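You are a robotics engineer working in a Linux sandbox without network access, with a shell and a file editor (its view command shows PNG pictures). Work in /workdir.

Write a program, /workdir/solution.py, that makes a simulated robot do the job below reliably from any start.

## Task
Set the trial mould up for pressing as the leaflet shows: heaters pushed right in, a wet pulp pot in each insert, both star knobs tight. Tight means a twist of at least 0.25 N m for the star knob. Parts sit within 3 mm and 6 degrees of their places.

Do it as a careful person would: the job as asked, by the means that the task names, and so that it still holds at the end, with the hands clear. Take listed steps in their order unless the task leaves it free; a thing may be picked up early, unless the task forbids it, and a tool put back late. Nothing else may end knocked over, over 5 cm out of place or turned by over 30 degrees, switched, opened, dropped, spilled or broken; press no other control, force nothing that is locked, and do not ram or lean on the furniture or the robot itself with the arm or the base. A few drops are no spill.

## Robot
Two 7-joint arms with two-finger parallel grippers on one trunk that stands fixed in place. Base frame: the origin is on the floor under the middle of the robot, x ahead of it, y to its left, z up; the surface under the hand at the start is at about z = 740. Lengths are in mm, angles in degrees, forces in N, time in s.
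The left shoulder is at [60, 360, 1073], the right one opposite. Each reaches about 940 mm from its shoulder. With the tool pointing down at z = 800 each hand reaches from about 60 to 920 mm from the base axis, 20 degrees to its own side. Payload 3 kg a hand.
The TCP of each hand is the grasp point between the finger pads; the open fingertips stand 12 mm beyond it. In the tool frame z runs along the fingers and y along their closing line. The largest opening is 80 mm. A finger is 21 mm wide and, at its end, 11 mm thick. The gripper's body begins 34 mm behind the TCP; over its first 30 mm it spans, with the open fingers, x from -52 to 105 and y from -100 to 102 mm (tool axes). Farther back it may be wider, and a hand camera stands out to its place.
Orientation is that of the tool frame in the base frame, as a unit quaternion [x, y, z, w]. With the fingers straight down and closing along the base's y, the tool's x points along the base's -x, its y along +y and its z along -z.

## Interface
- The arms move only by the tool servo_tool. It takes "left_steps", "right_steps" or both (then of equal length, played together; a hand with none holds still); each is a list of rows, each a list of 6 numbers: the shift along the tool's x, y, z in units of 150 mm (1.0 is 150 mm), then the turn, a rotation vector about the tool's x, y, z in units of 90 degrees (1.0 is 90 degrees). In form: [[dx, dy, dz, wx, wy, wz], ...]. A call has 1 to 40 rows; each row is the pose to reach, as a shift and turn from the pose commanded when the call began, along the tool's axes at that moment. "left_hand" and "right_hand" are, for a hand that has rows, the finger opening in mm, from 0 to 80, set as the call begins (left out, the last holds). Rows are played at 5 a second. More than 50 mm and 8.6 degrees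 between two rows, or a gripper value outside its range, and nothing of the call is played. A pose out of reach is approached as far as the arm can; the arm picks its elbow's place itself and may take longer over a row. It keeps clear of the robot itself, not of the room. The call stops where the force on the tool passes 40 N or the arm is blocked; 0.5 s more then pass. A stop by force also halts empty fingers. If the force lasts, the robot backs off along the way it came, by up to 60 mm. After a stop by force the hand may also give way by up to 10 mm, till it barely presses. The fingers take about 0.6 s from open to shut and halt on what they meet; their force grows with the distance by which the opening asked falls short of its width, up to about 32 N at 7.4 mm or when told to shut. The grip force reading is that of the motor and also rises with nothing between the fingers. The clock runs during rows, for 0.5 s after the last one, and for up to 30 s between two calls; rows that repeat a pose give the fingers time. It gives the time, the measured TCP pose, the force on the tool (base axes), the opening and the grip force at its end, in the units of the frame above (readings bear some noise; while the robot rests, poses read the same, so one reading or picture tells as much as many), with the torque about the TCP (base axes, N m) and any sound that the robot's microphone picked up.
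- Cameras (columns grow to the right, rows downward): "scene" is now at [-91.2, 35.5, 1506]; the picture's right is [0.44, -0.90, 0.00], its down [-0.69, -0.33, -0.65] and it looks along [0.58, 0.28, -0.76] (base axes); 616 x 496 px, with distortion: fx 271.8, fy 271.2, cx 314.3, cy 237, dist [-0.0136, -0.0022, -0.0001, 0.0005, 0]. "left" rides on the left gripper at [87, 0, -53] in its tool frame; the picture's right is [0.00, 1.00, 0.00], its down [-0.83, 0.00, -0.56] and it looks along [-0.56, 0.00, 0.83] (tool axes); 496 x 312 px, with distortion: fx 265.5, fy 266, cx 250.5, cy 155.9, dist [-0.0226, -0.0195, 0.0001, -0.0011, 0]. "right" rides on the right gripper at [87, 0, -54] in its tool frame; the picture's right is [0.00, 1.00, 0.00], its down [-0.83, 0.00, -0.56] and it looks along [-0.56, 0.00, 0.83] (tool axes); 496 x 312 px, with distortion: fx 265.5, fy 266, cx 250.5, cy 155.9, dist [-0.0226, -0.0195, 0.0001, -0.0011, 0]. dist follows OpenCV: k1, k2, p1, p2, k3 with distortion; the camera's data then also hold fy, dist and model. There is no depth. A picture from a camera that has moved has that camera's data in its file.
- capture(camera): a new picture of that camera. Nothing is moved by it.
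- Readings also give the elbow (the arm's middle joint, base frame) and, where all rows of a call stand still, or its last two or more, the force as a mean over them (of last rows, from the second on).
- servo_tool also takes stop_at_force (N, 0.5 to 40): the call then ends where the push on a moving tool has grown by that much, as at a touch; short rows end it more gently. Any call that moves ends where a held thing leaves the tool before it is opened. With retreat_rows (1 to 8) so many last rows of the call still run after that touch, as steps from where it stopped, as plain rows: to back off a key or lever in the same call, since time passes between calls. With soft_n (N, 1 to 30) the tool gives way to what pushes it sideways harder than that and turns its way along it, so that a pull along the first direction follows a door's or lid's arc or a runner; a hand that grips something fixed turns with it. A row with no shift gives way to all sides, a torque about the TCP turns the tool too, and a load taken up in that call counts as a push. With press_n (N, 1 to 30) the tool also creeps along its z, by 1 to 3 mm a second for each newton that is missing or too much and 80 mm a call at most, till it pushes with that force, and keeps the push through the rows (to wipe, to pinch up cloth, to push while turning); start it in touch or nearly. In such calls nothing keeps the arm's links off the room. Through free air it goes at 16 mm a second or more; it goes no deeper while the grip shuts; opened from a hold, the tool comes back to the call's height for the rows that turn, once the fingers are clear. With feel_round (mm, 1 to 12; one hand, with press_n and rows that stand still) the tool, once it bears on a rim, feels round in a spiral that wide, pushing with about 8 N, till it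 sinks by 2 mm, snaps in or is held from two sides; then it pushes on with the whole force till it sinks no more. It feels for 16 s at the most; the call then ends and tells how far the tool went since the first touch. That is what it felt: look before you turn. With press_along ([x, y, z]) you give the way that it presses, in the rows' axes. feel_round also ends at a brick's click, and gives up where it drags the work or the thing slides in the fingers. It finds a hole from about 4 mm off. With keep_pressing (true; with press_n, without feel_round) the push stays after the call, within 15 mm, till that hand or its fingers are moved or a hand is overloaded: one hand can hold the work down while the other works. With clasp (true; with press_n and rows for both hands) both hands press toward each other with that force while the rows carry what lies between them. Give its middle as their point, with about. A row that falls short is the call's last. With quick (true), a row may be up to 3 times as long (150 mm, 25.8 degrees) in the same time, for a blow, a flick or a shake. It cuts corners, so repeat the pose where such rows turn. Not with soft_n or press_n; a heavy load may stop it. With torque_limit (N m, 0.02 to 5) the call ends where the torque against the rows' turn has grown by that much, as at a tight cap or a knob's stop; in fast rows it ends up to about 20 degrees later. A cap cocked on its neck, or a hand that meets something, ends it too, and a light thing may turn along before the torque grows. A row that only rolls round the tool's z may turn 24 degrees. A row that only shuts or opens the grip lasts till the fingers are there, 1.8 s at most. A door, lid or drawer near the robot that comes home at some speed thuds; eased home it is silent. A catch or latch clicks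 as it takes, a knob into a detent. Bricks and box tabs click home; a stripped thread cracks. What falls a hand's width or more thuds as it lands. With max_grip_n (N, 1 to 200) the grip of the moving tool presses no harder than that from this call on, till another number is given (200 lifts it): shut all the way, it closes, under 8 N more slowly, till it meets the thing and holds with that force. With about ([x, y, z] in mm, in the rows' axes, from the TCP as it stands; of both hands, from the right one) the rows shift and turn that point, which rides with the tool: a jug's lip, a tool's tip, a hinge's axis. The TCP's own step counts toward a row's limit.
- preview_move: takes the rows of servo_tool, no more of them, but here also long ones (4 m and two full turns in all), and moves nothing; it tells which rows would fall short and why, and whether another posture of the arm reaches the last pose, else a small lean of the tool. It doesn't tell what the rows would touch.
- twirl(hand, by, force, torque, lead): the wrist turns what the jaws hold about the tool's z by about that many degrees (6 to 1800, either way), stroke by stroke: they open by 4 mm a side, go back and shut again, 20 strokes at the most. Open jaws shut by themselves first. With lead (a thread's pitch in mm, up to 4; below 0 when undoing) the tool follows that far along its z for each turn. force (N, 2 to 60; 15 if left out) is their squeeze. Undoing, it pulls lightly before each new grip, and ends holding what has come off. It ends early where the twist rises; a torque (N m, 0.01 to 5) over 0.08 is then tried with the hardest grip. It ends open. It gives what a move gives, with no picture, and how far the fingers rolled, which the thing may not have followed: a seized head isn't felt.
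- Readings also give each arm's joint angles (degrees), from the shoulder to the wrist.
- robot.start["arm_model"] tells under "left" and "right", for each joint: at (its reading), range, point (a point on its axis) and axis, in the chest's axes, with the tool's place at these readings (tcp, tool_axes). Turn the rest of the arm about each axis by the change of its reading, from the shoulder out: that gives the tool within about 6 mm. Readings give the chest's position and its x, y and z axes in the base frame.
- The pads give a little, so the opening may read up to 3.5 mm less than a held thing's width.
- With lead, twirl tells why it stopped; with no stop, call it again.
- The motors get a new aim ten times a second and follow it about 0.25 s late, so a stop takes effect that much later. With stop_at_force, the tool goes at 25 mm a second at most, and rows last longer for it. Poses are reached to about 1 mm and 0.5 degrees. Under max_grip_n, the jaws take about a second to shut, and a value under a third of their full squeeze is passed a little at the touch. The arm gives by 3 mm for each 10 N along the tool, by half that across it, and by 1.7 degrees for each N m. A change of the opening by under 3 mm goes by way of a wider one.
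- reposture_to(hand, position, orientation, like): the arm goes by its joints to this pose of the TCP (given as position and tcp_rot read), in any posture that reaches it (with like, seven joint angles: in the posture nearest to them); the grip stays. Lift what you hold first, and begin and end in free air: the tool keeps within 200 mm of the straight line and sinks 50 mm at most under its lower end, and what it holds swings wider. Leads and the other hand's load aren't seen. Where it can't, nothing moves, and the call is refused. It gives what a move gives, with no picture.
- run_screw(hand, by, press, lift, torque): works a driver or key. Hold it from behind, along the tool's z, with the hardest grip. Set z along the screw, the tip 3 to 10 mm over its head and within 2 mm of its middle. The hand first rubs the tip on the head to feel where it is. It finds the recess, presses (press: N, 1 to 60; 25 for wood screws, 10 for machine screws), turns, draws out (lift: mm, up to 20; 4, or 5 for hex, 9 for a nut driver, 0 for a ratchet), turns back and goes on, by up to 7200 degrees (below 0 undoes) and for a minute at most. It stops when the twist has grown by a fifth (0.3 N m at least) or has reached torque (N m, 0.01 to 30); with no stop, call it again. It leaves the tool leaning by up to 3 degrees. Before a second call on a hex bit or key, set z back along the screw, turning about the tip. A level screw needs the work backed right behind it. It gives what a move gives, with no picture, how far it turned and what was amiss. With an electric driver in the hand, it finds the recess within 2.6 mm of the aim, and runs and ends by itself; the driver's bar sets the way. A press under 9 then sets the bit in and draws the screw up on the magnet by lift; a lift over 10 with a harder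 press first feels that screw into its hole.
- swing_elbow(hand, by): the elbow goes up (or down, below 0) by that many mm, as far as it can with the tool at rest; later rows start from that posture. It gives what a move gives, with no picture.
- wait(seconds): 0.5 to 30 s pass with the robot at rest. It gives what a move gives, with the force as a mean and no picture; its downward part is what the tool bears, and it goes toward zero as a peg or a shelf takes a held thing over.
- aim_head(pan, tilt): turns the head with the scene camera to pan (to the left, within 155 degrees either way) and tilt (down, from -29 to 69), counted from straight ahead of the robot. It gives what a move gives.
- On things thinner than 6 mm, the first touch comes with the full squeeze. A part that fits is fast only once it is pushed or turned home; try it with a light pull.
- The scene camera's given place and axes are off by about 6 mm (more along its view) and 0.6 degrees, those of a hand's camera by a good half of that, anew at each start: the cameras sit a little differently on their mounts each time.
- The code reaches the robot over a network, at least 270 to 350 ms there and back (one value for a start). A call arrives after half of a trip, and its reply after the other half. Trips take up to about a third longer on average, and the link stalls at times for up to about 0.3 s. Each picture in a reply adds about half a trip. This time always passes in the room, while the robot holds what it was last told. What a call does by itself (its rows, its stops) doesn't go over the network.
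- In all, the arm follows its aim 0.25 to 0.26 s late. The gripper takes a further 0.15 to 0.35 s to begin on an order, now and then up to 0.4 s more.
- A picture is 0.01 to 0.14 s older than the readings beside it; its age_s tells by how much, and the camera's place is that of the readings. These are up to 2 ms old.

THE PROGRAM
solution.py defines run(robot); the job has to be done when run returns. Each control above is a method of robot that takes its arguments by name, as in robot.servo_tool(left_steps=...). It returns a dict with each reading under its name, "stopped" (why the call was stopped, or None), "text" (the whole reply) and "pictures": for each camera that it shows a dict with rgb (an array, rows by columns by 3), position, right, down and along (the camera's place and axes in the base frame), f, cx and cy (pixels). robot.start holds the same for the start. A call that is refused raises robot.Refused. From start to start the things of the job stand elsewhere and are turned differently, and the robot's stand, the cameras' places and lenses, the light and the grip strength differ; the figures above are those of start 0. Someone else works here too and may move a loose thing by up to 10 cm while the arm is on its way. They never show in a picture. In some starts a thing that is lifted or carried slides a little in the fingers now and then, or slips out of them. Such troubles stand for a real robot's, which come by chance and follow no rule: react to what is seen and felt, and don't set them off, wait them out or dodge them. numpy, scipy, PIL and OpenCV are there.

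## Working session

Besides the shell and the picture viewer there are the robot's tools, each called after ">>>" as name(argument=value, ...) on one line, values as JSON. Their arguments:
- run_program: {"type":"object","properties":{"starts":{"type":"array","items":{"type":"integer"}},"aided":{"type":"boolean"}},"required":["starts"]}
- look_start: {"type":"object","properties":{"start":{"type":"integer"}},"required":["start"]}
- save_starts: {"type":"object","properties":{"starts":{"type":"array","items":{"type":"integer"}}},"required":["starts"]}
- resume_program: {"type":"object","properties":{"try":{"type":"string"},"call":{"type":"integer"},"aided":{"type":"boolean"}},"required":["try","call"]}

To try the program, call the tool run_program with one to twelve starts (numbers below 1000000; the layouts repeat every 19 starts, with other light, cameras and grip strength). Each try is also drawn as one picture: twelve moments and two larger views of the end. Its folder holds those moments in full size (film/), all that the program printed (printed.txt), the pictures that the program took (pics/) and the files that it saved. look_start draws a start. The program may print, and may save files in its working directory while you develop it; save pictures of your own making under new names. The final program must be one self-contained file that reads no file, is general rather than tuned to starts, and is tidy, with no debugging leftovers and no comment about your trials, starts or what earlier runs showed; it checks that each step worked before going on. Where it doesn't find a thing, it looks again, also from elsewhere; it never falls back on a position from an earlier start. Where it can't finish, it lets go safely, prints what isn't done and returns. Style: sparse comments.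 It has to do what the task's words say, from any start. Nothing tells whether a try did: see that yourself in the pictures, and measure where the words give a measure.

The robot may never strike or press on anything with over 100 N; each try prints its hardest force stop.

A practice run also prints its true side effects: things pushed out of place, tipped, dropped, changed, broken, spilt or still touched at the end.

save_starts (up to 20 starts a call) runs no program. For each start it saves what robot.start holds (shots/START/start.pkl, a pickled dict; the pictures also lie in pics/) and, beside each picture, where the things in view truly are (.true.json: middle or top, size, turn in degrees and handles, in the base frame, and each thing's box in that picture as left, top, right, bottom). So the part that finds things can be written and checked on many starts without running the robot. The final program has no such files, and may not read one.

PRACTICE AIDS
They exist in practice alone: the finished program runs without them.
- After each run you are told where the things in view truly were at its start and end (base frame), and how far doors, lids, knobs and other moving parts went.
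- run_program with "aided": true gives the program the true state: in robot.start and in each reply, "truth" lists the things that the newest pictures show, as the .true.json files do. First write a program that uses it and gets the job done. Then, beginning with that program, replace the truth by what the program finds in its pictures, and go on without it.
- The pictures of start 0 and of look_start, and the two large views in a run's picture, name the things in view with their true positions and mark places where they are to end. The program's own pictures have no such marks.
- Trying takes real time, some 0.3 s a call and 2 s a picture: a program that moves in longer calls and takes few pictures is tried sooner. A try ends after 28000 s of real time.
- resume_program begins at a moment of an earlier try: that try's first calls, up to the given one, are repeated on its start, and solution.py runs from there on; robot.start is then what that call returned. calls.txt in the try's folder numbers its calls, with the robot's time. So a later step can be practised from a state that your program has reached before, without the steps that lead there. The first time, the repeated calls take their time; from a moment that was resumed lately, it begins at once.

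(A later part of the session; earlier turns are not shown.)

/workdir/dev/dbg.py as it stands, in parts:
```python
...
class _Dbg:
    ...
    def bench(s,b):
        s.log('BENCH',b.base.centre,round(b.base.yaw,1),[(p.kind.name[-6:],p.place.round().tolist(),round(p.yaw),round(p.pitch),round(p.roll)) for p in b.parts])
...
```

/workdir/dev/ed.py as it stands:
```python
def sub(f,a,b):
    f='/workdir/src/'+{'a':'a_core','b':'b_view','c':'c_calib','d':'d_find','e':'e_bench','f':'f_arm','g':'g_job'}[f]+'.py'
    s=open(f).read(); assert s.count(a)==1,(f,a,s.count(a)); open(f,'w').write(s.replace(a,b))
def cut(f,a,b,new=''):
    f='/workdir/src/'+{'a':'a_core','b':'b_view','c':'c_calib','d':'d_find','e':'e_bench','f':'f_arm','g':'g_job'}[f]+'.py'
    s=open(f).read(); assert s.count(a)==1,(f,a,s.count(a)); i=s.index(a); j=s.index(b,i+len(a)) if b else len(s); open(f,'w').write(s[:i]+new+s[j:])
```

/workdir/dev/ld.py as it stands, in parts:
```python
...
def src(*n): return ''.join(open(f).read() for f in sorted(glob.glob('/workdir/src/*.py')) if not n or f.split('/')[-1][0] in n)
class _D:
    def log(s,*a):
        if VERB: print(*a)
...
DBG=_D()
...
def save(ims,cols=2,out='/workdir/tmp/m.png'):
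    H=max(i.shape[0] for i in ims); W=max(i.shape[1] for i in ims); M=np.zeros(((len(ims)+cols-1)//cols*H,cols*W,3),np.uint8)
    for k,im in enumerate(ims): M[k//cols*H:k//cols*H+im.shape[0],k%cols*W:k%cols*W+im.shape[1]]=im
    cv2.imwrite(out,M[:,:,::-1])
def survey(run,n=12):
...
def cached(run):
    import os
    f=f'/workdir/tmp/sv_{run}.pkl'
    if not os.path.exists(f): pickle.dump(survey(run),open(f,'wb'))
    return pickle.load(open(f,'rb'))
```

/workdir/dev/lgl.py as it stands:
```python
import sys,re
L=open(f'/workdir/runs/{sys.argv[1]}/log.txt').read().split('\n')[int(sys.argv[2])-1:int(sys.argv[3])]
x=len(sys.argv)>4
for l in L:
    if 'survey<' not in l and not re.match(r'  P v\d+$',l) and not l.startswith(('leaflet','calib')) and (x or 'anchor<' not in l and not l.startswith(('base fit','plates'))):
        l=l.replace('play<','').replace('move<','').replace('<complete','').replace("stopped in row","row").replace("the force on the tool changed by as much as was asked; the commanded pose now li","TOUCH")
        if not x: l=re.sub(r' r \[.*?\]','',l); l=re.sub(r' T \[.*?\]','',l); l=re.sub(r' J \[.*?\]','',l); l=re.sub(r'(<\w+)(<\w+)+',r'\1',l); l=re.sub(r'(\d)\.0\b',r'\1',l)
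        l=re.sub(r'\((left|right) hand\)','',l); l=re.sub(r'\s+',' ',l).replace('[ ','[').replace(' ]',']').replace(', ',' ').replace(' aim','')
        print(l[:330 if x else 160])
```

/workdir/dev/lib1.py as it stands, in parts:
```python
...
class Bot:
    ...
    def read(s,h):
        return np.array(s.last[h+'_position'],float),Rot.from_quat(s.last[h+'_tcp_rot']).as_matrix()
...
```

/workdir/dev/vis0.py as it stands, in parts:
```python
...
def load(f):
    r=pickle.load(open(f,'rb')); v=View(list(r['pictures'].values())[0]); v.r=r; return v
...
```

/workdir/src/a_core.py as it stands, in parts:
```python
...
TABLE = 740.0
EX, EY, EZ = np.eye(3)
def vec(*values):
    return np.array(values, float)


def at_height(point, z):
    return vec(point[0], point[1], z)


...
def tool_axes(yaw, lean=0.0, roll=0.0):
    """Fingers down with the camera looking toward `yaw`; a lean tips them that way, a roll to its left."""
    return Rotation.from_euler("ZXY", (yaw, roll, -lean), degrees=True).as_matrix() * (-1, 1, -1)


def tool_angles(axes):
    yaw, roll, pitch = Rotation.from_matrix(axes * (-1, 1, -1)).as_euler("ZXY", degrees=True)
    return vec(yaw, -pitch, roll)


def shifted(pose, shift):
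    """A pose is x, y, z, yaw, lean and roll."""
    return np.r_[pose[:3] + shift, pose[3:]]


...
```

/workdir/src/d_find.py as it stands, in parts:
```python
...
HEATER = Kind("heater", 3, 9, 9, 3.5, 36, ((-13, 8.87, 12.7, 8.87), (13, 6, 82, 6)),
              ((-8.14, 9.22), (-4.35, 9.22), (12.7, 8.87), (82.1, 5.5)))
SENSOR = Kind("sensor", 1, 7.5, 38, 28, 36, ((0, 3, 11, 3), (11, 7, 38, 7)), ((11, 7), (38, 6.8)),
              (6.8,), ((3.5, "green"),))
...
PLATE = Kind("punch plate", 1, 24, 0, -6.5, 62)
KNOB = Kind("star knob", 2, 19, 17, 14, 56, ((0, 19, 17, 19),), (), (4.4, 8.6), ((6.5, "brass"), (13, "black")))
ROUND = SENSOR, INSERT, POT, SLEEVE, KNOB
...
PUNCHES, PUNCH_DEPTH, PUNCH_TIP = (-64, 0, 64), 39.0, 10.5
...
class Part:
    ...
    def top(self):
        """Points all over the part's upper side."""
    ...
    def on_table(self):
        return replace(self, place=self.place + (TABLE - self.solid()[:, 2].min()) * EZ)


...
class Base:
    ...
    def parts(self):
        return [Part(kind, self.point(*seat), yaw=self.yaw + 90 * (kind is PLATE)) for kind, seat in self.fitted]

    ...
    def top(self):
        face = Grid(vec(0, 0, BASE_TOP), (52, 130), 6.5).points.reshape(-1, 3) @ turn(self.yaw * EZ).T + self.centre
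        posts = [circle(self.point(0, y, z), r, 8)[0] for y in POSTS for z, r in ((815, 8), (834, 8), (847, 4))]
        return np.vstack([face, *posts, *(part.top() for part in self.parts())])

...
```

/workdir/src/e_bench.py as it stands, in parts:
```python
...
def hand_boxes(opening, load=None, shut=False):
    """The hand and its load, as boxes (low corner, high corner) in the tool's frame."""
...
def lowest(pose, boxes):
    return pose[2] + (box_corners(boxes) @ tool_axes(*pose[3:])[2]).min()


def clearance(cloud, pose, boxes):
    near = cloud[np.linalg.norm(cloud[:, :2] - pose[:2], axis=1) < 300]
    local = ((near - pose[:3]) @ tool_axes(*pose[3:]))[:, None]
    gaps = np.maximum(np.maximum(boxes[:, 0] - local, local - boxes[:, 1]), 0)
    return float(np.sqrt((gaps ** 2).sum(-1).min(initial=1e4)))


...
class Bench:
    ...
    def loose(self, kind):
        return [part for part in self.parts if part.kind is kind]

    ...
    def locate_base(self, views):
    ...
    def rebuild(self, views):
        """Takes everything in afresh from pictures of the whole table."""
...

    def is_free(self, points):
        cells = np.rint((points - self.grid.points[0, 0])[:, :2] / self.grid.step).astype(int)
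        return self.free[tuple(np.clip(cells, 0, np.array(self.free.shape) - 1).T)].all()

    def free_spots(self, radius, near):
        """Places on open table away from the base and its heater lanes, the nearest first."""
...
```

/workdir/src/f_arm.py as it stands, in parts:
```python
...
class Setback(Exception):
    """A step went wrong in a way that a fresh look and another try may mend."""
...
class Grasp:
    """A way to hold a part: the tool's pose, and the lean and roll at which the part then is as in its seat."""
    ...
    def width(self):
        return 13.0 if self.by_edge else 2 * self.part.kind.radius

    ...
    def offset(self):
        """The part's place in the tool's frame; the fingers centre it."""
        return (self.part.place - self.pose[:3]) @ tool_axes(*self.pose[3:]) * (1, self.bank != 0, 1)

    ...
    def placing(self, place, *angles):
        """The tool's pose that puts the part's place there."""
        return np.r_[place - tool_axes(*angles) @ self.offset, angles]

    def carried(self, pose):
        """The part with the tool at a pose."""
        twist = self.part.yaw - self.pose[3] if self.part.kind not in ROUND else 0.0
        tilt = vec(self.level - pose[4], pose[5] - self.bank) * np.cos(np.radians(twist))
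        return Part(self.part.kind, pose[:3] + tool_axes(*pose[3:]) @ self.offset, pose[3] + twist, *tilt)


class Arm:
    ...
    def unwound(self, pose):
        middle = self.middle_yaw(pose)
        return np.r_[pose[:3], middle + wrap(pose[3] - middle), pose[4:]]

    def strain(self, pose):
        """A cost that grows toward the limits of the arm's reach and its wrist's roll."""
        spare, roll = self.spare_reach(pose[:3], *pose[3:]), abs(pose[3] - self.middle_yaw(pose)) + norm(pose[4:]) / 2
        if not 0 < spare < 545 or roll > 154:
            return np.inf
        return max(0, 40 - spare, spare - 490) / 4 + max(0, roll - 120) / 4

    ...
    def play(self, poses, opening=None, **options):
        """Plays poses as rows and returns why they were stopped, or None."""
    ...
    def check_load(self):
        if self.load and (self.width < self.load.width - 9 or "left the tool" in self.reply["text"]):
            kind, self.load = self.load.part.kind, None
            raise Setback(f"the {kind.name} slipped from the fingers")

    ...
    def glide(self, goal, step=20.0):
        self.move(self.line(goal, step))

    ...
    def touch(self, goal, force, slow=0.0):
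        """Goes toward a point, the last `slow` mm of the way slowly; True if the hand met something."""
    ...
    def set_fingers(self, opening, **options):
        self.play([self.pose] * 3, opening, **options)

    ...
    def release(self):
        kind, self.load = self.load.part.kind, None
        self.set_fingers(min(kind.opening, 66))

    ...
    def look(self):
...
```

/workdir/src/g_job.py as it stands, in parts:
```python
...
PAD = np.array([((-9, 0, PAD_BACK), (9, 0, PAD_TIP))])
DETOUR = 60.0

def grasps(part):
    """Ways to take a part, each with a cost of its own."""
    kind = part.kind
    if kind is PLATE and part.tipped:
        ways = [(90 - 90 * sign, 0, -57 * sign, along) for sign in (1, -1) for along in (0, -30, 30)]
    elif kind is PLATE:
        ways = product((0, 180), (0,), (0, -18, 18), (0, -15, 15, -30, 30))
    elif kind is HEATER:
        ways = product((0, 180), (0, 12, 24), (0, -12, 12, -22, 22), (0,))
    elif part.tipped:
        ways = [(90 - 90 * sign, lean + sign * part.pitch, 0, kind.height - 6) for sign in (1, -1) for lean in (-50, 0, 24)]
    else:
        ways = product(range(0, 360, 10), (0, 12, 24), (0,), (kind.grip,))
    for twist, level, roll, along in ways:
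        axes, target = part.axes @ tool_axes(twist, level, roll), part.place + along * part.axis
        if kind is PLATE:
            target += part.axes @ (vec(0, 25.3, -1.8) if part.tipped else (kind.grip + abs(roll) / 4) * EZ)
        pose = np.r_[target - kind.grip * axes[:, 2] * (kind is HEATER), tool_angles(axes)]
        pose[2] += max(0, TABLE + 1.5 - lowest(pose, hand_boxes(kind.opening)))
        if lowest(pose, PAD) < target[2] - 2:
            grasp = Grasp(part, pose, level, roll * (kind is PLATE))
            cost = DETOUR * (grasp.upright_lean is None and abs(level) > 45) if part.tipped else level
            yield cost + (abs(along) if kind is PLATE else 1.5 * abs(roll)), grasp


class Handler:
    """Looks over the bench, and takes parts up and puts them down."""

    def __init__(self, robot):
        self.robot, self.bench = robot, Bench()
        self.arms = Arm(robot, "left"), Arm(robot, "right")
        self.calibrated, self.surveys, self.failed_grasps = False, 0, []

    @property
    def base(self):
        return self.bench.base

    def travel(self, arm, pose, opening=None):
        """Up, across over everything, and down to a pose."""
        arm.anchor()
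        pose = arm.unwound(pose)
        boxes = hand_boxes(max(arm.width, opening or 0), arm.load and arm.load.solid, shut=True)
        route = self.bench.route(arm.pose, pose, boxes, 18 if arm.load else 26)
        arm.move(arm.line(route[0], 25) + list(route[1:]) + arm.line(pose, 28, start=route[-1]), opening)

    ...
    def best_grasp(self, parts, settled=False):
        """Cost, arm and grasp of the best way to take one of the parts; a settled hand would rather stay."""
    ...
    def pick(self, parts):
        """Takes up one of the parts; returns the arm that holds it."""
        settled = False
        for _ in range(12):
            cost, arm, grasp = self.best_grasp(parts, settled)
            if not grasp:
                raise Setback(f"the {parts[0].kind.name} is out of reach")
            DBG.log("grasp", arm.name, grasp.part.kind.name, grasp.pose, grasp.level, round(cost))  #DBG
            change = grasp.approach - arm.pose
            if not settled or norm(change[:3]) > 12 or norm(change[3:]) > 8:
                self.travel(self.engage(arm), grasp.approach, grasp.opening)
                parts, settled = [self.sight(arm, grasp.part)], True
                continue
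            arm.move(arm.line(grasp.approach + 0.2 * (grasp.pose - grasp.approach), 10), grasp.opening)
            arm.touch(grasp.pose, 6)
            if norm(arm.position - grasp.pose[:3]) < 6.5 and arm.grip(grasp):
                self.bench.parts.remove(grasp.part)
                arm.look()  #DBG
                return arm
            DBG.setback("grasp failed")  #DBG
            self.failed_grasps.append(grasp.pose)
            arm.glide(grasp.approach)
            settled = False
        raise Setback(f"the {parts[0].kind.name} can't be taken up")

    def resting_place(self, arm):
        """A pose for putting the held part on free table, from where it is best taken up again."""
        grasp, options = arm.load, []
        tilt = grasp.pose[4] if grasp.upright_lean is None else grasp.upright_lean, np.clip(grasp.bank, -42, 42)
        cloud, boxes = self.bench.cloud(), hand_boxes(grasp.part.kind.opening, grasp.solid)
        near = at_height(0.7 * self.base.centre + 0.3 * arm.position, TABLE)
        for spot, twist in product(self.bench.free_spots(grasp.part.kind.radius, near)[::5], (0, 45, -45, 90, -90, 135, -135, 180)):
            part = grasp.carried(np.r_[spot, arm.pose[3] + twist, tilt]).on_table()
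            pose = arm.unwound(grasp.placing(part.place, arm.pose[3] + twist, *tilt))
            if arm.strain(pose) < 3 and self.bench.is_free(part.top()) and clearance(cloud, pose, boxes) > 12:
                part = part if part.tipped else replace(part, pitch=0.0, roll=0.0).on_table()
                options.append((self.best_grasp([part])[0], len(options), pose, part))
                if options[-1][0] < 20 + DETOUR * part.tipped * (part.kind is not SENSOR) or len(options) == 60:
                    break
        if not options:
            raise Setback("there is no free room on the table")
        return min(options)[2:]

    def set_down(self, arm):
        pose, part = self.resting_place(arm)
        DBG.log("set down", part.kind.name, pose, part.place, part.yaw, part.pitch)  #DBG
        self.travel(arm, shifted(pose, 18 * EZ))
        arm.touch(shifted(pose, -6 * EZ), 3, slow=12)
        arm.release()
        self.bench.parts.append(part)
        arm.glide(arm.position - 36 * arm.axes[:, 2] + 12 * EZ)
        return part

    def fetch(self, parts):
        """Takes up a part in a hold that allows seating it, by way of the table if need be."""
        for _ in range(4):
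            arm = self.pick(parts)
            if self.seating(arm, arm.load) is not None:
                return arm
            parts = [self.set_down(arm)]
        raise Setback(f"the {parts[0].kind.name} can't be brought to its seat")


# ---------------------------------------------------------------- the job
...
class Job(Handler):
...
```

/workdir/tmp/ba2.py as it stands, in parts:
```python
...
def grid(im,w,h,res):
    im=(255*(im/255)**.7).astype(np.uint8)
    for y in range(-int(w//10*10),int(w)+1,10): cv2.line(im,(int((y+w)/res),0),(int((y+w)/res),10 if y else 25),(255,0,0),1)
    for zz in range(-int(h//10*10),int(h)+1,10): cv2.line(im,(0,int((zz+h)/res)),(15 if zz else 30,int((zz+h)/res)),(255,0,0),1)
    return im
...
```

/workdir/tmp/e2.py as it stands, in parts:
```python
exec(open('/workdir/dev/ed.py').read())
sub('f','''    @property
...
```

>>> run_program(starts=[34,35,21,26], aided=true)

```text
start 34: the program ran to its end; ended at 98 s after 48 calls; force stops 0; side effects: mo punch is still touched; picture: runs/029_start34/film.png
truly, at the start (base frame, mm): cartridge heater middle [362.0, -31.0, 764.0], turned -82.0 degrees; cavity insert middle [387.0, 268.0, 760.0], turned -56.0 degrees; wet pulp pot middle [489.0, 377.0, 756.0], turned 51.0 degrees; cartridge heater middle [369.0, -89.0, 764.0], turned -82.0 degrees; cavity insert middle [372.0, 380.0, 760.0], turned -144.0 degrees; wet pulp pot middle [421.0, 472.0, 756.0], turned 160.0 degrees; cartridge heater middle [377.0, -146.0, 764.0], turned -82.0 degrees; cavity insert middle [511.0, 646.0, 760.0], turned 128.0 degrees; wet pulp pot middle [417.0, 585.0, 756.0], turned 10.0 degrees; heat sensor middle [660.0, 5.0, 759.0], turned 6.0 degrees; punch plate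 middle [642.0, 447.0, 758.0], turned -105.0 degrees; stop sleeve middle [709.0, -184.0, 758.0], turned -125.0 degrees; stop sleeve middle [580.0, -56.0, 758.0], turned -150.0 degrees; star knob middle [485.0, -220.0, 749.0], turned 162.0 degrees; star knob middle [551.0, -241.0, 749.0], turned 121.0 degrees; mould base middle [505.0, 150.0, 794.0], turned -90.0 degrees
truly, at the end (base frame, mm): cartridge heater middle [362.0, -31.0, 764.0], turned -82.0 degrees; cavity insert middle [387.0, 268.0, 760.0], turned -56.0 degrees; wet pulp pot middle [489.0, 377.0, 756.0], turned 51.0 degrees; cartridge heater middle [369.0, -89.0, 764.0], turned -82.0 degrees; cavity insert middle [372.0, 380.0, 760.0], turned -144.0 degrees; wet pulp pot middle [421.0, 472.0, 756.0], turned 160.0 degrees; cartridge heater middle [377.0, -146.0, 764.0], turned -82.0 degrees; cavity insert middle [511.0, 646.0, 760.0], turned 128.0 degrees; wet pulp pot middle [417.0, 585.0, 756.0], turned 10.0 degrees; heat sensor middle [660.0, 5.0, 759.0], turned 6.0 degrees; punch plate middle [746.0, 543.0, 766.0], turned -105.0 degrees; stop sleeve middle [709.0, -184.0, 758.0], turned -125.0 degrees; stop sleeve middle [580.0, -56.0, 758.0], turned -150.0 degrees; star knob middle [485.0, -220.0, 749.0], turned 162.0 degrees; star knob middle [551.0, -241.0, 749.0], turned 121.0 degrees; rubber mallet middle [865.0, 570.0, 769.0], turned -98.0 degrees

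start 35: the program ran to its end; ended at 237 s after 108 calls; force stops 0; side effects: none; picture: runs/029_start35/film.png
truly, at the start (base frame, mm): cartridge heater middle [399.0, -58.0, 764.0], turned -103.0 degrees; cavity insert middle [336.0, 330.0, 760.0], turned -113.0 degrees; wet pulp pot middle [463.0, 352.0, 756.0], turned -136.0 degrees; cartridge heater middle [385.0, -115.0, 764.0], turned -103.0 degrees; cavity insert middle [337.0, 440.0, 760.0], turned 22.0 degrees; wet pulp pot middle [476.0, 438.0, 756.0], turned -64.0 degrees; cartridge heater middle [372.0, -171.0, 764.0], turned -103.0 degrees; cavity insert middle [476.0, 523.0, 760.0], turned 83.0 degrees; wet pulp pot middle [486.0, 650.0, 756.0], turned 76.0 degrees; heat sensor middle [438.0, -366.0, 759.0], turned -95.0 degrees; punch plate middle [618.0, 127.0, 760.0], turned -88.0 degrees; stop sleeve middle [676.0, -185.0, 758.0], turned 128.0 degrees; stop sleeve middle [555.0, -195.0, 758.0], turned -107.0 degrees; star knob middle [470.0, -309.0, 749.0], turned 104.0 degrees; star knob middle [616.0, -124.0, 749.0], turned -140.0 degrees; mould base middle [505.0, 150.0, 794.0], turned -90.0 degrees
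truly, at the end (base frame, mm): cartridge heater middle [399.0, -58.0, 764.0], turned -103.0 degrees; cavity insert middle [336.0, 330.0, 760.0], turned -113.0 degrees; wet pulp pot middle [463.0, 352.0, 756.0], turned -136.0 degrees; cartridge heater middle [385.0, -115.0, 764.0], turned -103.0 degrees; cavity insert middle [337.0, 440.0, 760.0], turned 22.0 degrees; wet pulp pot middle [476.0, 438.0, 756.0], turned -64.0 degrees; cartridge heater middle [372.0, -171.0, 764.0], turned -103.0 degrees; cavity insert middle [662.0, 394.0, 766.0], turned 151.0 degrees; wet pulp pot middle [722.0, 516.0, 758.0], turned -22.0 degrees; heat sensor middle [551.0, -286.0, 748.0], turned -101.0 degrees; punch plate middle [618.0, 127.0, 760.0], turned -88.0 degrees; stop sleeve middle [747.0, -242.0, 753.0], turned 60.0 degrees; stop sleeve middle [555.0, -195.0, 758.0], turned -107.0 degrees; star knob middle [470.0, -309.0, 749.0], turned 104.0 degrees; star knob middle [616.0, -124.0, 749.0], turned -140.0 degrees; mould base middle [505.0, 150.0, 794.0], turned -90.0 degrees

start 21: the program ran to its end; ended at 243 s after 109 calls; force stops 0; side effects: none; picture: runs/029_start21/film.png
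truly, at the start (base frame, mm): cartridge heater middle [482.0, -78.0, 764.0], turned -96.0 degrees; cavity insert middle [491.0, 305.0, 760.0], turned 119.0 degrees; wet pulp pot middle [465.0, 191.0, 756.0], turned 164.0 degrees; cartridge heater middle [476.0, -135.0, 764.0], turned -96.0 degrees; cavity insert middle [443.0, 507.0, 760.0], turned 170.0 degrees; wet pulp pot middle [569.0, 461.0, 756.0], turned -20.0 degrees; cartridge heater middle [470.0, -193.0, 764.0], turned -96.0 degrees; cavity insert middle [480.0, 597.0, 760.0], turned 169.0 degrees; wet pulp pot middle [601.0, 576.0, 756.0], turned -80.0 degrees; heat sensor middle [733.0, -219.0, 759.0], turned 54.0 degrees; punch plate middle [746.0, 459.0, 763.0], turned 86.0 degrees; stop sleeve middle [459.0, -318.0, 758.0], turned 75.0 degrees; stop sleeve middle [648.0, -73.0, 758.0], turned 118.0 degrees; star knob middle [635.0, -363.0, 749.0], turned -147.0 degrees; star knob middle [766.0, -272.0, 749.0], turned -149.0 degrees; white sensor block middle [495.0, -260.0, 749.0], turned -90.0 degrees
truly, at the end (base frame, mm): cartridge heater middle [482.0, -78.0, 764.0], turned -96.0 degrees; cavity insert middle [491.0, 305.0, 760.0], turned 119.0 degrees; wet pulp pot middle [465.0, 191.0, 756.0], turned 164.0 degrees; cartridge heater middle [476.0, -135.0, 764.0], turned -96.0 degrees; cavity insert middle [443.0, 507.0, 760.0], turned 170.0 degrees; wet pulp pot middle [569.0, 461.0, 756.0], turned -20.0 degrees; cartridge heater middle [470.0, -193.0, 764.0], turned -96.0 degrees; cavity insert middle [766.0, 62.0, 766.0], turned 100.0 degrees; wet pulp pot middle [656.0, 673.0, 758.0], turned -106.0 degrees; heat sensor middle [755.0, -51.0, 748.0], turned 80.0 degrees; punch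 plate middle [746.0, 459.0, 763.0], turned 86.0 degrees; stop sleeve middle [459.0, -318.0, 758.0], turned 75.0 degrees; stop sleeve middle [597.0, -177.0, 753.0], turned 140.0 degrees; star knob middle [635.0, -363.0, 749.0], turned -147.0 degrees; star knob middle [766.0, -272.0, 749.0], turned -149.0 degrees; mould base middle [605.0, 150.0, 794.0], turned -90.0 degrees

start 26: the program ran to its end; ended at 262 s after 108 calls; force stops 0; side effects: none; picture: runs/029_start26/film.png
truly, at the start (base frame, mm): cartridge heater middle [416.0, -25.0, 764.0], turned -94.0 degrees; cavity insert middle [366.0, 368.0, 760.0], turned -52.0 degrees; wet pulp pot middle [482.0, 402.0, 756.0], turned -38.0 degrees; cartridge heater middle [412.0, -83.0, 764.0], turned -94.0 degrees; cavity insert middle [317.0, 496.0, 760.0], turned 169.0 degrees; wet pulp pot middle [484.0, 518.0, 756.0], turned -130.0 degrees; cartridge heater middle [408.0, -141.0, 764.0], turned -94.0 degrees; cavity insert middle [328.0, 665.0, 760.0], turned 110.0 degrees; wet pulp pot middle [455.0, 651.0, 756.0], turned 34.0 degrees; heat sensor middle [518.0, -148.0, 759.0], turned -56.0 degrees; punch plate middle [648.0, 469.0, 760.0], turned -90.0 degrees; stop sleeve middle [354.0, 213.0, 758.0], turned 177.0 degrees; stop sleeve middle [318.0, 49.0, 758.0], turned 36.0 degrees; star knob middle [464.0, -240.0, 749.0], turned 122.0 degrees; star knob middle [574.0, -266.0, 749.0], turned -178.0 degrees; mould base middle [505.0, 200.0, 794.0], turned -90.0 degrees
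truly, at the end (base frame, mm): cartridge heater middle [416.0, -25.0, 764.0], turned -94.0 degrees; cavity insert middle [366.0, 368.0, 760.0], turned -52.0 degrees; wet pulp pot middle [482.0, 402.0, 756.0], turned -38.0 degrees; cartridge heater middle [412.0, -83.0, 764.0], turned -94.0 degrees; cavity insert middle [559.0, -162.0, 766.0], turned 100.0 degrees; wet pulp pot middle [484.0, 518.0, 756.0], turned -130.0 degrees; cartridge heater middle [408.0, -141.0, 764.0], turned -94.0 degrees; cavity insert middle [328.0, 665.0, 760.0], turned 110.0 degrees; wet pulp pot middle [655.0, -61.0, 758.0], turned 9.0 degrees; heat sensor middle [654.0, 31.0, 748.0], turned -110.0 degrees; punch plate middle [648.0, 469.0, 760.0], turned -90.0 degrees; stop sleeve middle [354.0, 213.0, 758.0], turned 177.0 degrees; stop sleeve middle [546.0, -73.0, 753.0], turned 69.0 degrees; star knob middle [464.0, -240.0, 749.0], turned 122.0 degrees; star knob middle [574.0, -266.0, 749.0], turned -178.0 degrees; mould base middle [505.0, 200.0, 794.0], turned -90.0 degrees
```

```bash
cd /workdir; python3 dev/lgl.py 029_start34 18 200 | cut -c1-260
```

```text
 M 19.4 l survey [527.4 650. 985.9] 0 -24 0 d [-1.2 0.6 -0.2] F [0.4 -0.2 -0.1] w 79.9 0.1 
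 P v009 insert [511 646 760] y128 t0
 M 19.4 r survey [527.4 50. 985.9] 0 -24 0 d [1.7 0.4 -0.5] F [0.7 0.3 0.3] w 80 0 
 M 22.7 l survey [391.9 650. 977.2] 0 -34 0 d [-0.1 1.3 -1.] F [0.7 0.3 -1.4] w 19.5 0.1 
 M 22.7 r survey [391.9 50. 977.2] 0 -34 0 d [-0.5 0.5 0.6] F [0 0.3 -0.2] w 19.7 0 
BENCH [505.19 150.35 0.] 0.1 [('heater' [327 -35 764] 10 0 0) ('heater' [335 -93 764] 9 0 0) ('heater' [342 -151 764] 10 0 0) ('sensor' [661 5 740] 0 0 0) ('ins
grasp left punch plate [647.4 445.8 787.59 -105.1 0.15 -8.31] 0 63
 M 53.8 r travel<park [400. -500. 980.] -0 0 0 d [-0.6 -0.6 0.5] F [0.6 -0.5 -0.5] w 19.7 0.1 
 M 58.7 l travel<pick [657.2 443.3 856.9] -105 0 -8 d [-0.2 -0.3 -1.7] F [-1 0.9 0.4] w 33.8 0 
 P v013 plate [642 447 758] y-105 t65
sight punch plate [658.62 442.21 765.01] [-0.54 -0.36 -0.34] 0.77 [74.97 0.03 65.97]
grasp left punch plate [647.09 445.31 787.39 -105.03 -0. -8.97] 0 62
 M 61 l pick<plate_test [655.5 443. 842.7] -105 0 -9 d [0.4 -0.5 0.1] F [-0.3 0.2 0] w 33.8 0.1 
 M 64.4 l touch<pick [647.1 445.3 787.4] -105 0 -9 d [0.1 0.1 -0.3] F [-0.3 0.1 0.5] w 33.8 0 
 M 66.4 l grip<pick [647.1 445.3 787.4] -105 0 -9 d [4.3 -2.3 4.8] F [3 -1 9.6] w 10.2 42.8 
 P v014 plate [635 449 764] y-105 t91
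 P v015 plate [635 449 764] y-105 t91
SAY held [([635 449 764] -105 91)] 10.2
 M 68.8 l glide<rise [647.1 445.3 817.4] -105 0 -9 d [0.8 -0.5 -0.5] F [0.1 0.5 -5] w 9.6 42.9 
 P v016 plate [629 449 790] y-105 t99
SAY lifted [([629 449 790] -105 99)] 9.6
SAY rest [744. 544. 791.93 -105.03 0. 42.] [769.05 538.43 779.] 74.97392930794172
 M 72.7 l travel<plate_test [744. 544. 809.9] -105 0 42 d [0. 0.5 0.9] F [0 0.7 -3.9] w 9.6 43.1 
 P v017 plate [752 541 779] y-105 t48
SAY above [([752 541 779] -105 48)] 9.6
 M 75.9 l touch<plate_test [744. 544. 785.9] -105 0 42 d [0.4 -0.8 6.2] F [-0.5 0.8 -4] w 9.6 43 ['row 9 : TOUCH']
 P v018 plate [753 541 760] y-105 t48
SAY down [([753 541 760] -105 48)] 9.6
 M 78.7 l set_fingers<release [744. 544. 792.1] -105 0 42 d [0.3 -0.9 -0.2] F [-0.8 -0.9 -1.1] w 62.3 0.1 
 P v019 plate [756 540 758] y-105 t65
SAY open [([756 540 758] -105 65)] 0
right_joint angles: [-7.1 -24.8 -16.2 158 -9.5 46.4 -15.3]
right_elbow: [-2.9 -374.8 1395.4]
left joints allow a turn about the tool's z of: [130 -320]
chest position: [-0.2 -0.1 1072.4]
chest axes: [[1 0 0] [0 1 0] [0 0 1]]
head pan tilt: [16 52.5]
 M 80.8 l glide<plate_test [720.7 550.2 830.9] -105 0 42 d [0.4 1.1 -0.9] F [0.1 -0.1 -0.4] w 62.3 0 
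 P v020 plate [756 540 758] y-105 t65
SAY away [([756 540 758] -105 65)]
grasp left punch plate [769.05 538.43 772.5 -105.03 -0. 0.] 0 1
 M 85 l travel<pick [769.1 538.4 842.5] -105 0 0 d [-0.8 -1.2 -0.2] F [-0.3 0.2 0.6] w 62.3 0 
 P v021 plate [756 540 758] y-105 t65
sight punch plate [773.3 535.05 766.23] [4.25 -3.38 -12.77] 0.85 [74.76 -0.02 65.44]
grasp left punch plate [761.57 538.24 788.49 -105.24 -0. -8.44] 0 82
 M 88.9 l travel<pick [771.5 535.5 857.7] -105 0 -8 d [-0.4 -0.1 0.8] F [-0.6 0.8 0.7] w 34.3 0.1 
 P v022 plate [756 540 758] y-105 t65
sight punch plate [772.65 535.83 766.31] [-0.65 0.78 0.09] 0.88 [74.75 0.03 66.05]
grasp left punch plate [761.16 538.96 788.7 -105.25 -0. -9.05] 0 65
 M 91.1 l pick<plate_test [769.7 536.6 844.] -105 0 -9 d [-0.3 -0.1 -0.9] F [-0.2 0 -0.2] w 34.3 0 
 M 94.5 l touch<pick [761.2 539. 788.7] -105 0 -9 d [0.3 -0.4 1.] F [-0.7 -0.7 -0.9] w 34.3 0.1 
 M 96.5 l grip<pick [761.2 539. 788.7] -105 0 -9 d [0.5 -0.9 4.5] F [1.2 -1.5 5.9] w 9.7 42.6 
 P v023 plate [746 543 766] y-105 t97
 P v024 plate [746 543 766] y-105 t97
SAY again [([746 543 766] -105 97)] 9.7
```

View /workdir/runs/029_start34/film.png

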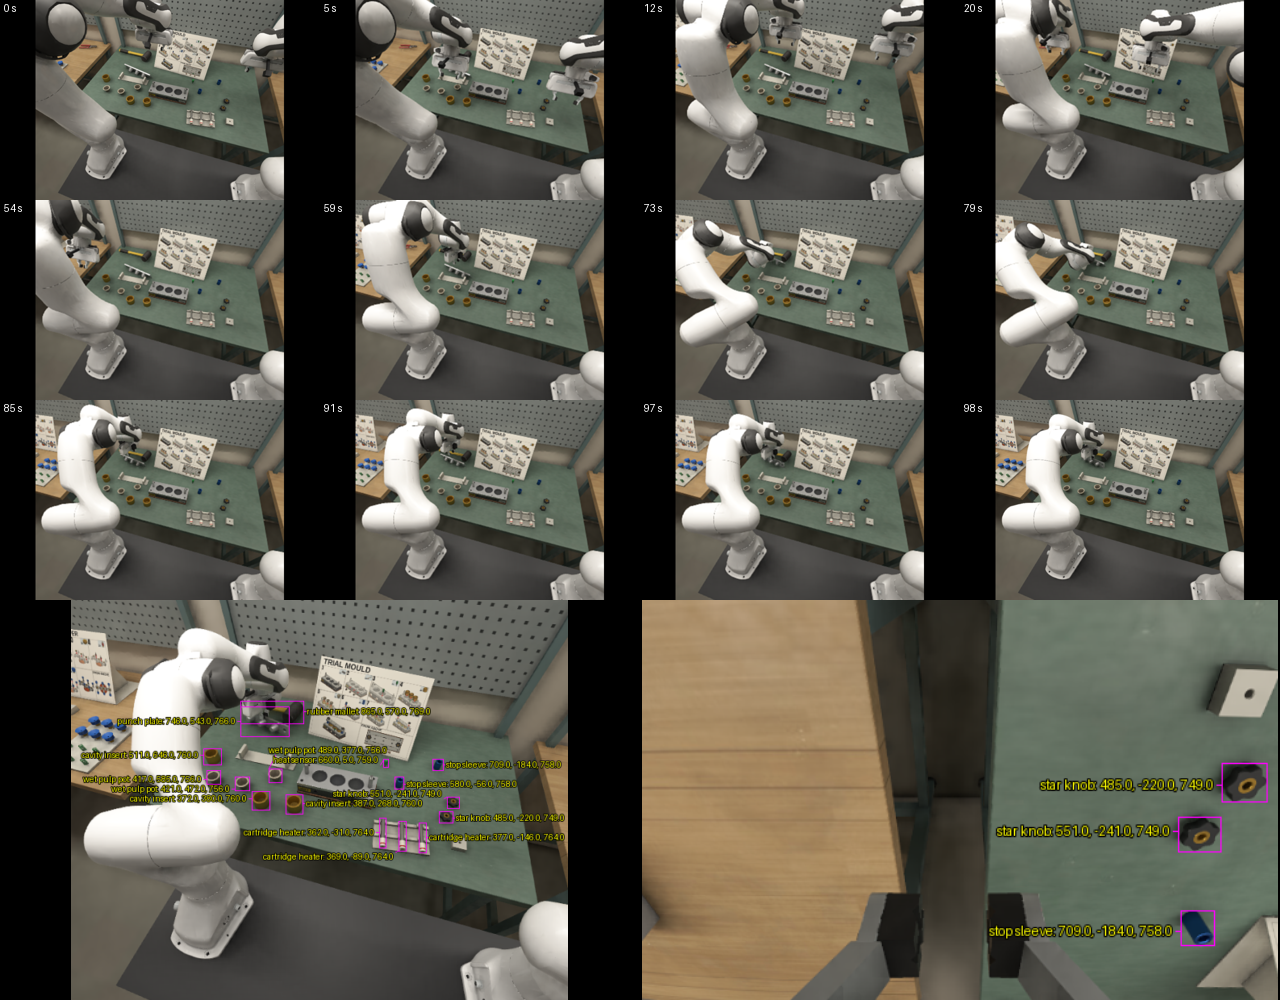

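```bash
cd /workdir; python3 - <<'E'
exec(open('/workdir/dev/ed.py').read())
sub('f',"        return 13.0 if self.by_edge else","        return 11.0 if self.by_edge else")
cut('f',"        return (self.part.place - self.pose[:3]) @ tool_axes(*self.pose[3:]) * (1, self.bank","    @property\n    def approach",'''        x, y, z = (self.part.place - self.pose[:3]) @ tool_axes(*self.pose[3:])
        return vec(x, 5 * np.sign(self.bank), 29.5) if self.by_edge else vec(x, y * (self.bank != 0), z)

    @property
    def solid(self):
        return (self.carried(self.pose).solid() - self.pose[:3]) @ tool_axes(*self.pose[3:])

''')
sub('f',"""pose[3] + twist, *tilt)

""",'''pose[3] + twist, *tilt)

    def roll_over(self, pose):
        """From a pose with the plate's punches on the table: poses that tip it onto them, and the plate then."""
        start, pivot, poses = self.carried(pose), vec(0, -PUNCH_TIP, -PUNCH_DEPTH), []
        for tilt in (*range(58, 9, -4), 0):
            plate = replace(start, roll=tilt)
            plate.place = start.place + (start.axes - plate.axes) @ pivot
            angles = pose[3], 0, np.sign(self.bank) * min(90 - tilt, 36 + tilt / 6)
            poses.append(np.r_[plate.place + plate.axes @ vec(0, 22, -5) - 7.5 * tool_axes(*angles)[:, 2], angles])
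        return poses[:-1], plate

''')
sub('f',"""        kind, self.load = self.load.part.kind, None
        self.set_fingers(min(kind.opening, 66))""","""        grasp, self.load = self.load, None
        self.set_fingers(min(grasp.opening, 66))""")
cut('g',"def grasps(part):","class Handler:",'''def edge_grasps(plate):
    """Ways to pinch the upper edge of a tipped plate, which turns it parallel to the pads."""
    for sign, skew in product((1, -1), (0, 25)):
        axes = plate.axes @ tool_axes(90 - 90 * sign, 0, sign * (skew - 90))
        pose = np.r_[plate.place + plate.axes @ vec(0, 24, -5) - (5.5 - skew / 7) * axes[:, 2], tool_angles(axes)]
        yield skew, Grasp(plate, pose, 0, -90 * sign)


def grasps(part):
    """Ways to take a part, each with a cost of its own."""
    kind = part.kind
    if kind is PLATE and part.tipped:
        yield from edge_grasps(part)
        return
    if kind is PLATE:
        ways = product((0, 180), (0,), (0, -18, 18), (0, -15, 15, -30, 30))
    elif kind is HEATER:
        ways = product((0, 180), (0, 12, 24), (0, -12, 12, -22, 22), (0,))
    elif part.tipped:
        ways = [(90 - 90 * sign, lean + sign * part.pitch, 0, kind.height - 6) for sign in (1, -1) for lean in (-50, 0, 24)]
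    else:
        ways = product(range(0, 360, 10), (0, 12, 24), (0,), (kind.grip,))
    for twist, level, roll, along in ways:
        axes, target = part.axes @ tool_axes(twist, level, roll), part.place + along * part.axis
        if kind is PLATE:
            target += (kind.grip + abs(roll) / 4) * part.axes[:, 2]
        pose = np.r_[target - kind.grip * axes[:, 2] * (kind is HEATER), tool_angles(axes)]
        pose[2] += max(0, TABLE + 1.5 - lowest(pose, hand_boxes(kind.opening)))
        if lowest(pose, PAD) < target[2] - 2:
            grasp = Grasp(part, pose, level, roll * (kind is PLATE))
            cost = DETOUR * (grasp.upright_lean is None and abs(level) > 45) if part.tipped else level
            yield cost + (abs(along) if kind is PLATE else 1.5 * abs(roll)), grasp


''')
cut('g',"    def resting_place(self, arm):","    def fetch(self",'''    def resting_place(self, arm):
        """A pose for putting the held part on free table, from where it is best taken up again; and the part there."""
        grasp, options = arm.load, []
        tilt = grasp.pose[4] if grasp.upright_lean is None else grasp.upright_lean, np.clip(grasp.bank, -28, 28)
        cloud, boxes = self.bench.cloud(), hand_boxes(grasp.opening, grasp.solid)
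        near = at_height(0.7 * self.base.centre + 0.3 * arm.position, TABLE)
        for spot, twist in product(self.bench.free_spots(grasp.part.kind.radius, near)[::5], (0, 45, -45, 90, -90, 135, -135, 180)):
            part = grasp.carried(np.r_[spot, arm.pose[3] + twist, tilt]).on_table()
            pose = arm.unwound(grasp.placing(part.place, arm.pose[3] + twist, *tilt))
            if arm.strain(pose) > 3 or not self.bench.is_free(part.top()):
                continue
            onward, part = grasp.roll_over(pose) if grasp.by_edge else ([], part)
            if all(arm.strain(p) < 3 and clearance(cloud, p, boxes) > 12 for p in [pose, *onward[::4]]):
                part = part if part.tipped else replace(part, pitch=0.0, roll=0.0).on_table()
                options.append((self.best_grasp([part])[0], len(options), pose, part))
                if options[-1][0] < 20 + DETOUR * part.tipped * (part.kind is not SENSOR) or len(options) == 60:
                    break
        if not options:
            raise Setback("there is no free room on the table")
        return min(options)[2:]

    def set_down(self, arm):
        pose, part = self.resting_place(arm)
        DBG.log("set down", part.kind.name, pose, part.place, part.yaw, part.pitch)  #DBG
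        self.travel(arm, shifted(pose, 18 * EZ))
        arm.touch(shifted(pose, -6 * EZ), 3, slow=12)
        if arm.load.by_edge:
            poses = arm.load.roll_over(arm.pose)[0]
            arm.play(poses[:4])
            arm.look()  #DBG
            arm.play(poses[3:4] * 3 + poses[4:], max_grip_n=2)
            arm.look()  #DBG
        arm.release()
        self.bench.parts.append(part)
        arm.glide(arm.position - 36 * arm.axes[:, 2] + 12 * EZ)
        return part

''')
E
cat > tmp/t1.py <<'E'
exec(open('/workdir/dev/ld.py').read()); exec(src())
class R:
    class Refused(Exception): pass
    start={'left_position':[392,650,980],'left_tcp_rot':[0,1,0,0],'left_joint angles':[0]*7,'left_gripper_width':80,'right_position':[400,-500,980],'right_tcp_rot':[0,1,0,0],'right_joint angles':[0]*7,'right_gripper_width':80}
np.set_printoptions(precision=1,suppress=True,linewidth=200)
for run in ('020_start20','020_start24','029_start34'):
    V,T=survey(run)
    j=Job(R); j.bench.locate_base(V); j.bench.rebuild(V)
    p=j.bench.loose(PLATE)[0]
    j.bench.parts=[q for q in j.bench.parts if q.kind in (PLATE,KNOB)]
    c,arm,g=j.best_grasp([p])
    print(run,p.place,p.yaw,p.roll,'cost',c,arm.name,g.pose,g.bank, g.carried(g.pose).place, g.carried(g.pose).roll)
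    arm.load=g; arm.pose=g.pose; j.bench.parts.remove(p); t=time.time()
    pose,q=j.resting_place(arm); print('      rest',pose,q.place,round(q.yaw),round(j.best_grasp([q])[0]),round(time.time()-t,1))
    for P in g.roll_over(pose)[0][::2]: print('   ',P,lowest(P,hand_boxes(34)))
E
python3 tmp/t1.py
```

```text
020_start20 [610.7 634.4 765.7] -82.49032961138072 66.27853491986887 cost 62.18558057711816 left [627.  636.6 790.7 -82.6   0.2 -23.7] -90 [610.7 634.4 765.7] 66.27861819971861Traceback (most recent call last):
  File "/workdir/tmp/t1.py", line 14, in <module>
    pose,q=j.resting_place(arm); print('      rest',pose,q.place,round(q.yaw),round(j.best_grasp([q])[0]),round(time.time()-t,1))
           ~~~~~~~~~~~~~~~^^^^^
  File "<string>", line 1423, in resting_place
Setback: there is no free room on the table
```

```bash
cd /workdir; cat > tmp/t2.py <<'E'
exec(open('/workdir/tmp/t1.py').read().split('for run in')[0])
from collections import Counter
ims=[]
for run in ('020_start20','020_start24','029_start34'):
    V,T=cached(run)
    j=Job(R); j.bench.locate_base(V); j.bench.rebuild(V)
    p=j.bench.loose(PLATE)[0]
    j.bench.parts=[q for q in j.bench.parts if q.kind in (PLATE,KNOB)]
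    c,arm,grasp=j.best_grasp([p]); arm.load=grasp; arm.pose=grasp.pose; j.bench.parts.remove(p)
    tilt=0,np.clip(grasp.bank,-28,28); cloud, boxes = j.bench.cloud(), hand_boxes(grasp.opening, grasp.solid)
    near = at_height(0.7 * j.base.centre + 0.3 * arm.position, TABLE); C=Counter()
    S=j.bench.free_spots(grasp.part.kind.radius, near)
    for spot, twist in product(S[::5], (0, 45, -45, 90, -90, 135, -135, 180)):
        part = grasp.carried(np.r_[spot, arm.pose[3] + twist, tilt]).on_table()
        pose = arm.unwound(grasp.placing(part.place, arm.pose[3] + twist, *tilt))
        if arm.strain(pose)>3: C['strain']+=1; continue
        if not j.bench.is_free(part.top()): C['free']+=1; continue
        on,part=grasp.roll_over(pose)
        if not all(arm.strain(p)<3 for p in on): C['strain2']+=1; continue
        if not all(clearance(cloud,p,boxes)>12 for p in [pose,*on[::4]]): C['clear']+=1; continue
        C['ok']+=1
    print(run,len(S),C)
    im=np.dstack([j.bench.free*200]*3).astype(np.uint8)
    def put(P,col):
        c=np.rint((P-j.bench.grid.points[0,0])[:,:2]/4).astype(int); c=c[(c>=0).all(1)&(c<im.shape[:2]).all(1)]; im[c[:,0],c[:,1]]=col
    put(cloud,(255,0,0)); put(S,(0,0,255)); put(p.top(),(0,255,0))
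    ims.append(cv2.resize(im[::-1,::-1],None,fx=2,fy=2,interpolation=cv2.INTER_NEAREST))
save(ims,2)
E
python3 tmp/t2.py
```

```text
020_start20 548 Counter({'strain': 737, 'free': 132, 'clear': 10, 'strain2': 1})Traceback (most recent call last):
  File "/workdir/tmp/t2.py", line 6, in <module>
    j=Job(R); j.bench.locate_base(V); j.bench.rebuild(V)
                                      ~~~~~~~~~~~~~~~^^^
  File "<string>", line 861, in rebuild
  File "<string>", line 846, in gather
  File "<string>", line 816, in detect
  File "<string>", line 554, in find_heaters
  File "<string>", line 554, in <genexpr>
  File "<string>", line 549, in guess
  File "<string>", line 537, in rate_heater
  File "<string>", line 130, in support
AttributeError: 'View' object has no attribute 'fields'
```

View /workdir/tmp/m.png

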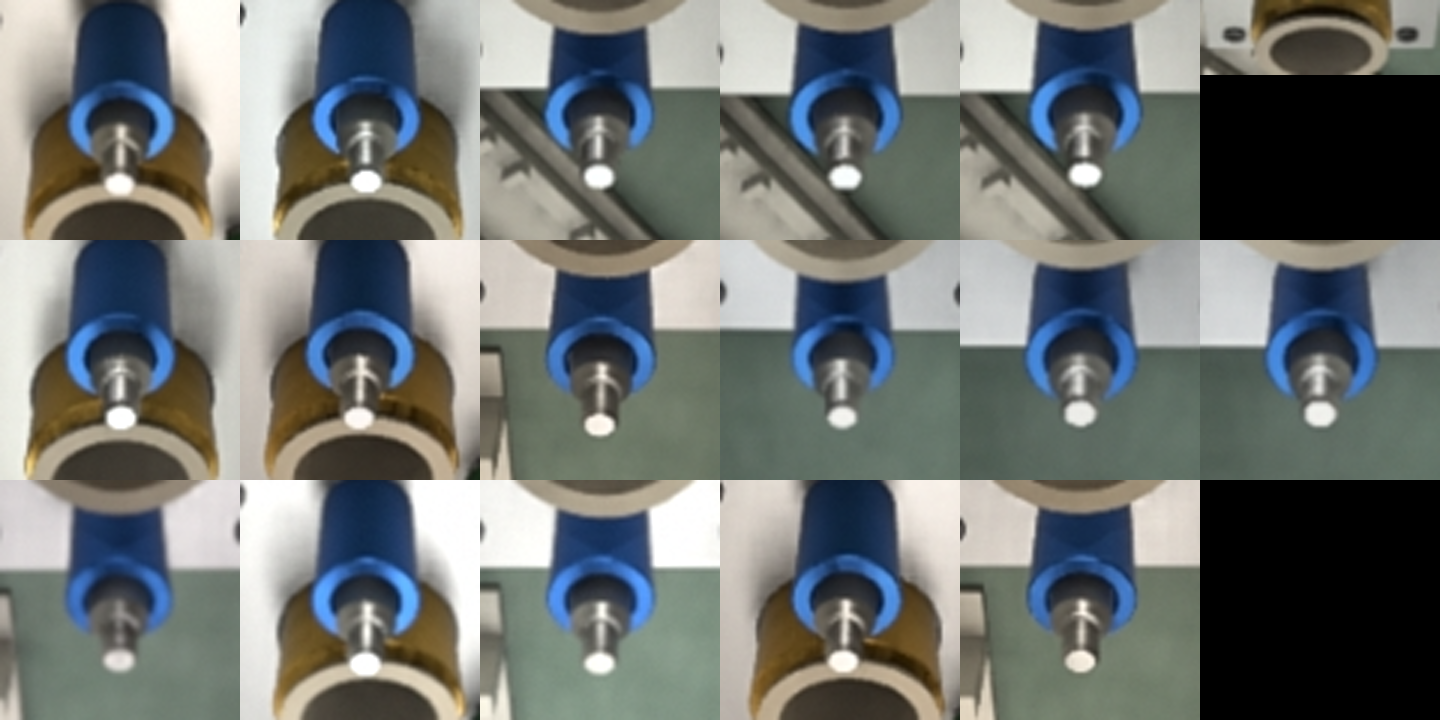

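```bash
cd /workdir; rm -f tmp/sv_*.pkl; python3 - <<'E'
exec(open('/workdir/dev/ed.py').read())
sub('e',"    def is_free(self, points):\n",'''    def take(self, part):
        self.parts.remove(part)
        if part.kind in ROUND or part.tipped:
            cells = np.rint((part.solid(8) - self.grid.points[0, 0])[:, 1::-1] / self.grid.step).astype(np.int32)
            self.free = cv2.fillConvexPoly(self.free.astype(np.uint8), cv2.convexHull(cells), 1) > 0

    def is_free(self, points):
''')
sub('g',"self.bench.parts.remove(grasp.part)","self.bench.take(grasp.part)")
E
sed -i 's/    j.bench.parts=\[q for q in j.bench.parts if q.kind in (PLATE,KNOB)\]/    [j.bench.take(q) for q in list(j.bench.parts) if q.kind not in (PLATE,KNOB)]/; s/j.bench.parts.remove(p)/j.bench.take(p)/; s/V,T=survey(run)/V,T=cached(run)/' tmp/t1.py tmp/t2.py; python3 tmp/t2.py; python3 tmp/t1.py
```

```text
020_start20 746 Counter({'strain': 863, 'free': 226, 'clear': 49, 'ok': 39, 'strain2': 23})
020_start24 1050 Counter({'strain': 1010, 'free': 356, 'clear': 163, 'ok': 135, 'strain2': 16})
029_start34 1191 Counter({'strain': 1165, 'free': 462, 'clear': 181, 'ok': 67, 'strain2': 37})
020_start20 [610.7 634.4 765.7] -82.49032961138072 66.27853491986887 cost 62.18558057711816 left [627.  636.6 790.7 -82.6   0.2 -23.7] -90 [610.7 634.4 765.7] 66.27861819971861
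      rest [552.  400.  791.3  52.4   0.  -28. ] [534.7 413.2 779. ] 53 15 0.1
    [549.1 402.2 791.9  52.4   0.  -32. ] 765.070144852963
    [543.3 406.6 792.5  52.4   0.  -40. ] 752.9777313321198
    [537.9 410.8 792.5  52.4   0.  -43. ] 747.8010146637151
    [532.8 414.7 792.   52.4   0.  -41.7] 749.5534089935504
    [527.9 418.5 790.5  52.4   0.  -40.3] 750.42337026697
    [523.1 422.1 788.2  52.4   0.  -39. ] 750.4398513846019
    [518.7 425.5 785.1  52.4   0.  -37.7] 749.6487695794659
020_start24 [725.7 519.9 764.1] 80.5429540879594 69.89850633619838 cost 62.60476528783975 left [711.1 522.4 790.1 -99.5  -0.   20.1] 90 [725.7 519.9 764.1] 69.89850637815013
      rest [488.  480.  791.3 -99.5   0.   28. ] [466.6 483.6 779. ] 81 2 0.1
    [484.4 480.6 791.9 -99.5   0.   32. ] 765.070144852963
    [477.2 481.8 792.5 -99.5   0.   40. ] 752.9777313321197
    [470.5 482.9 792.5 -99.5   0.   43. ] 747.801014663715
    [464.2 484.  792.  -99.5   0.   41.7] 749.5534089935504
    [458.  485.  790.5 -99.5   0.   40.3] 750.4233702669699
    [452.1 486.  788.2 -99.5   0.   39. ] 750.4398513846019
    [446.6 486.9 785.1 -99.5   0.   37.7] 749.6487695794659
029_start34 [659.2 442.6 765.4] 74.92560096641913 65.30704266658044 cost 62.650752471545154 left [ 642.9  447.   790.1 -105.     0.2   24.7] 90 [659.2 442.6 765.4] 65.30708560952273
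      rest [ 424.   368.   791.3 -105.     0.    28. ] [403.  373.7 779. ] 75 2 0.2
    [ 420.5  369.   791.9 -105.     0.    32. ] 765.0701448529629
    [ 413.5  370.9  792.5 -105.     0.    40. ] 752.9777313321197
    [ 406.9  372.6  792.5 -105.     0.    43. ] 747.8010146637149
    [ 400.7  374.3  792.  -105.     0.    41.7] 749.5534089935504
    [ 394.6  375.9  790.5 -105.     0.    40.3] 750.4233702669699
    [ 388.9  377.5  788.2 -105.     0.    39. ] 750.4398513846018
    [ 383.5  378.9  785.1 -105.     0.    37.7] 749.6487695794658
```

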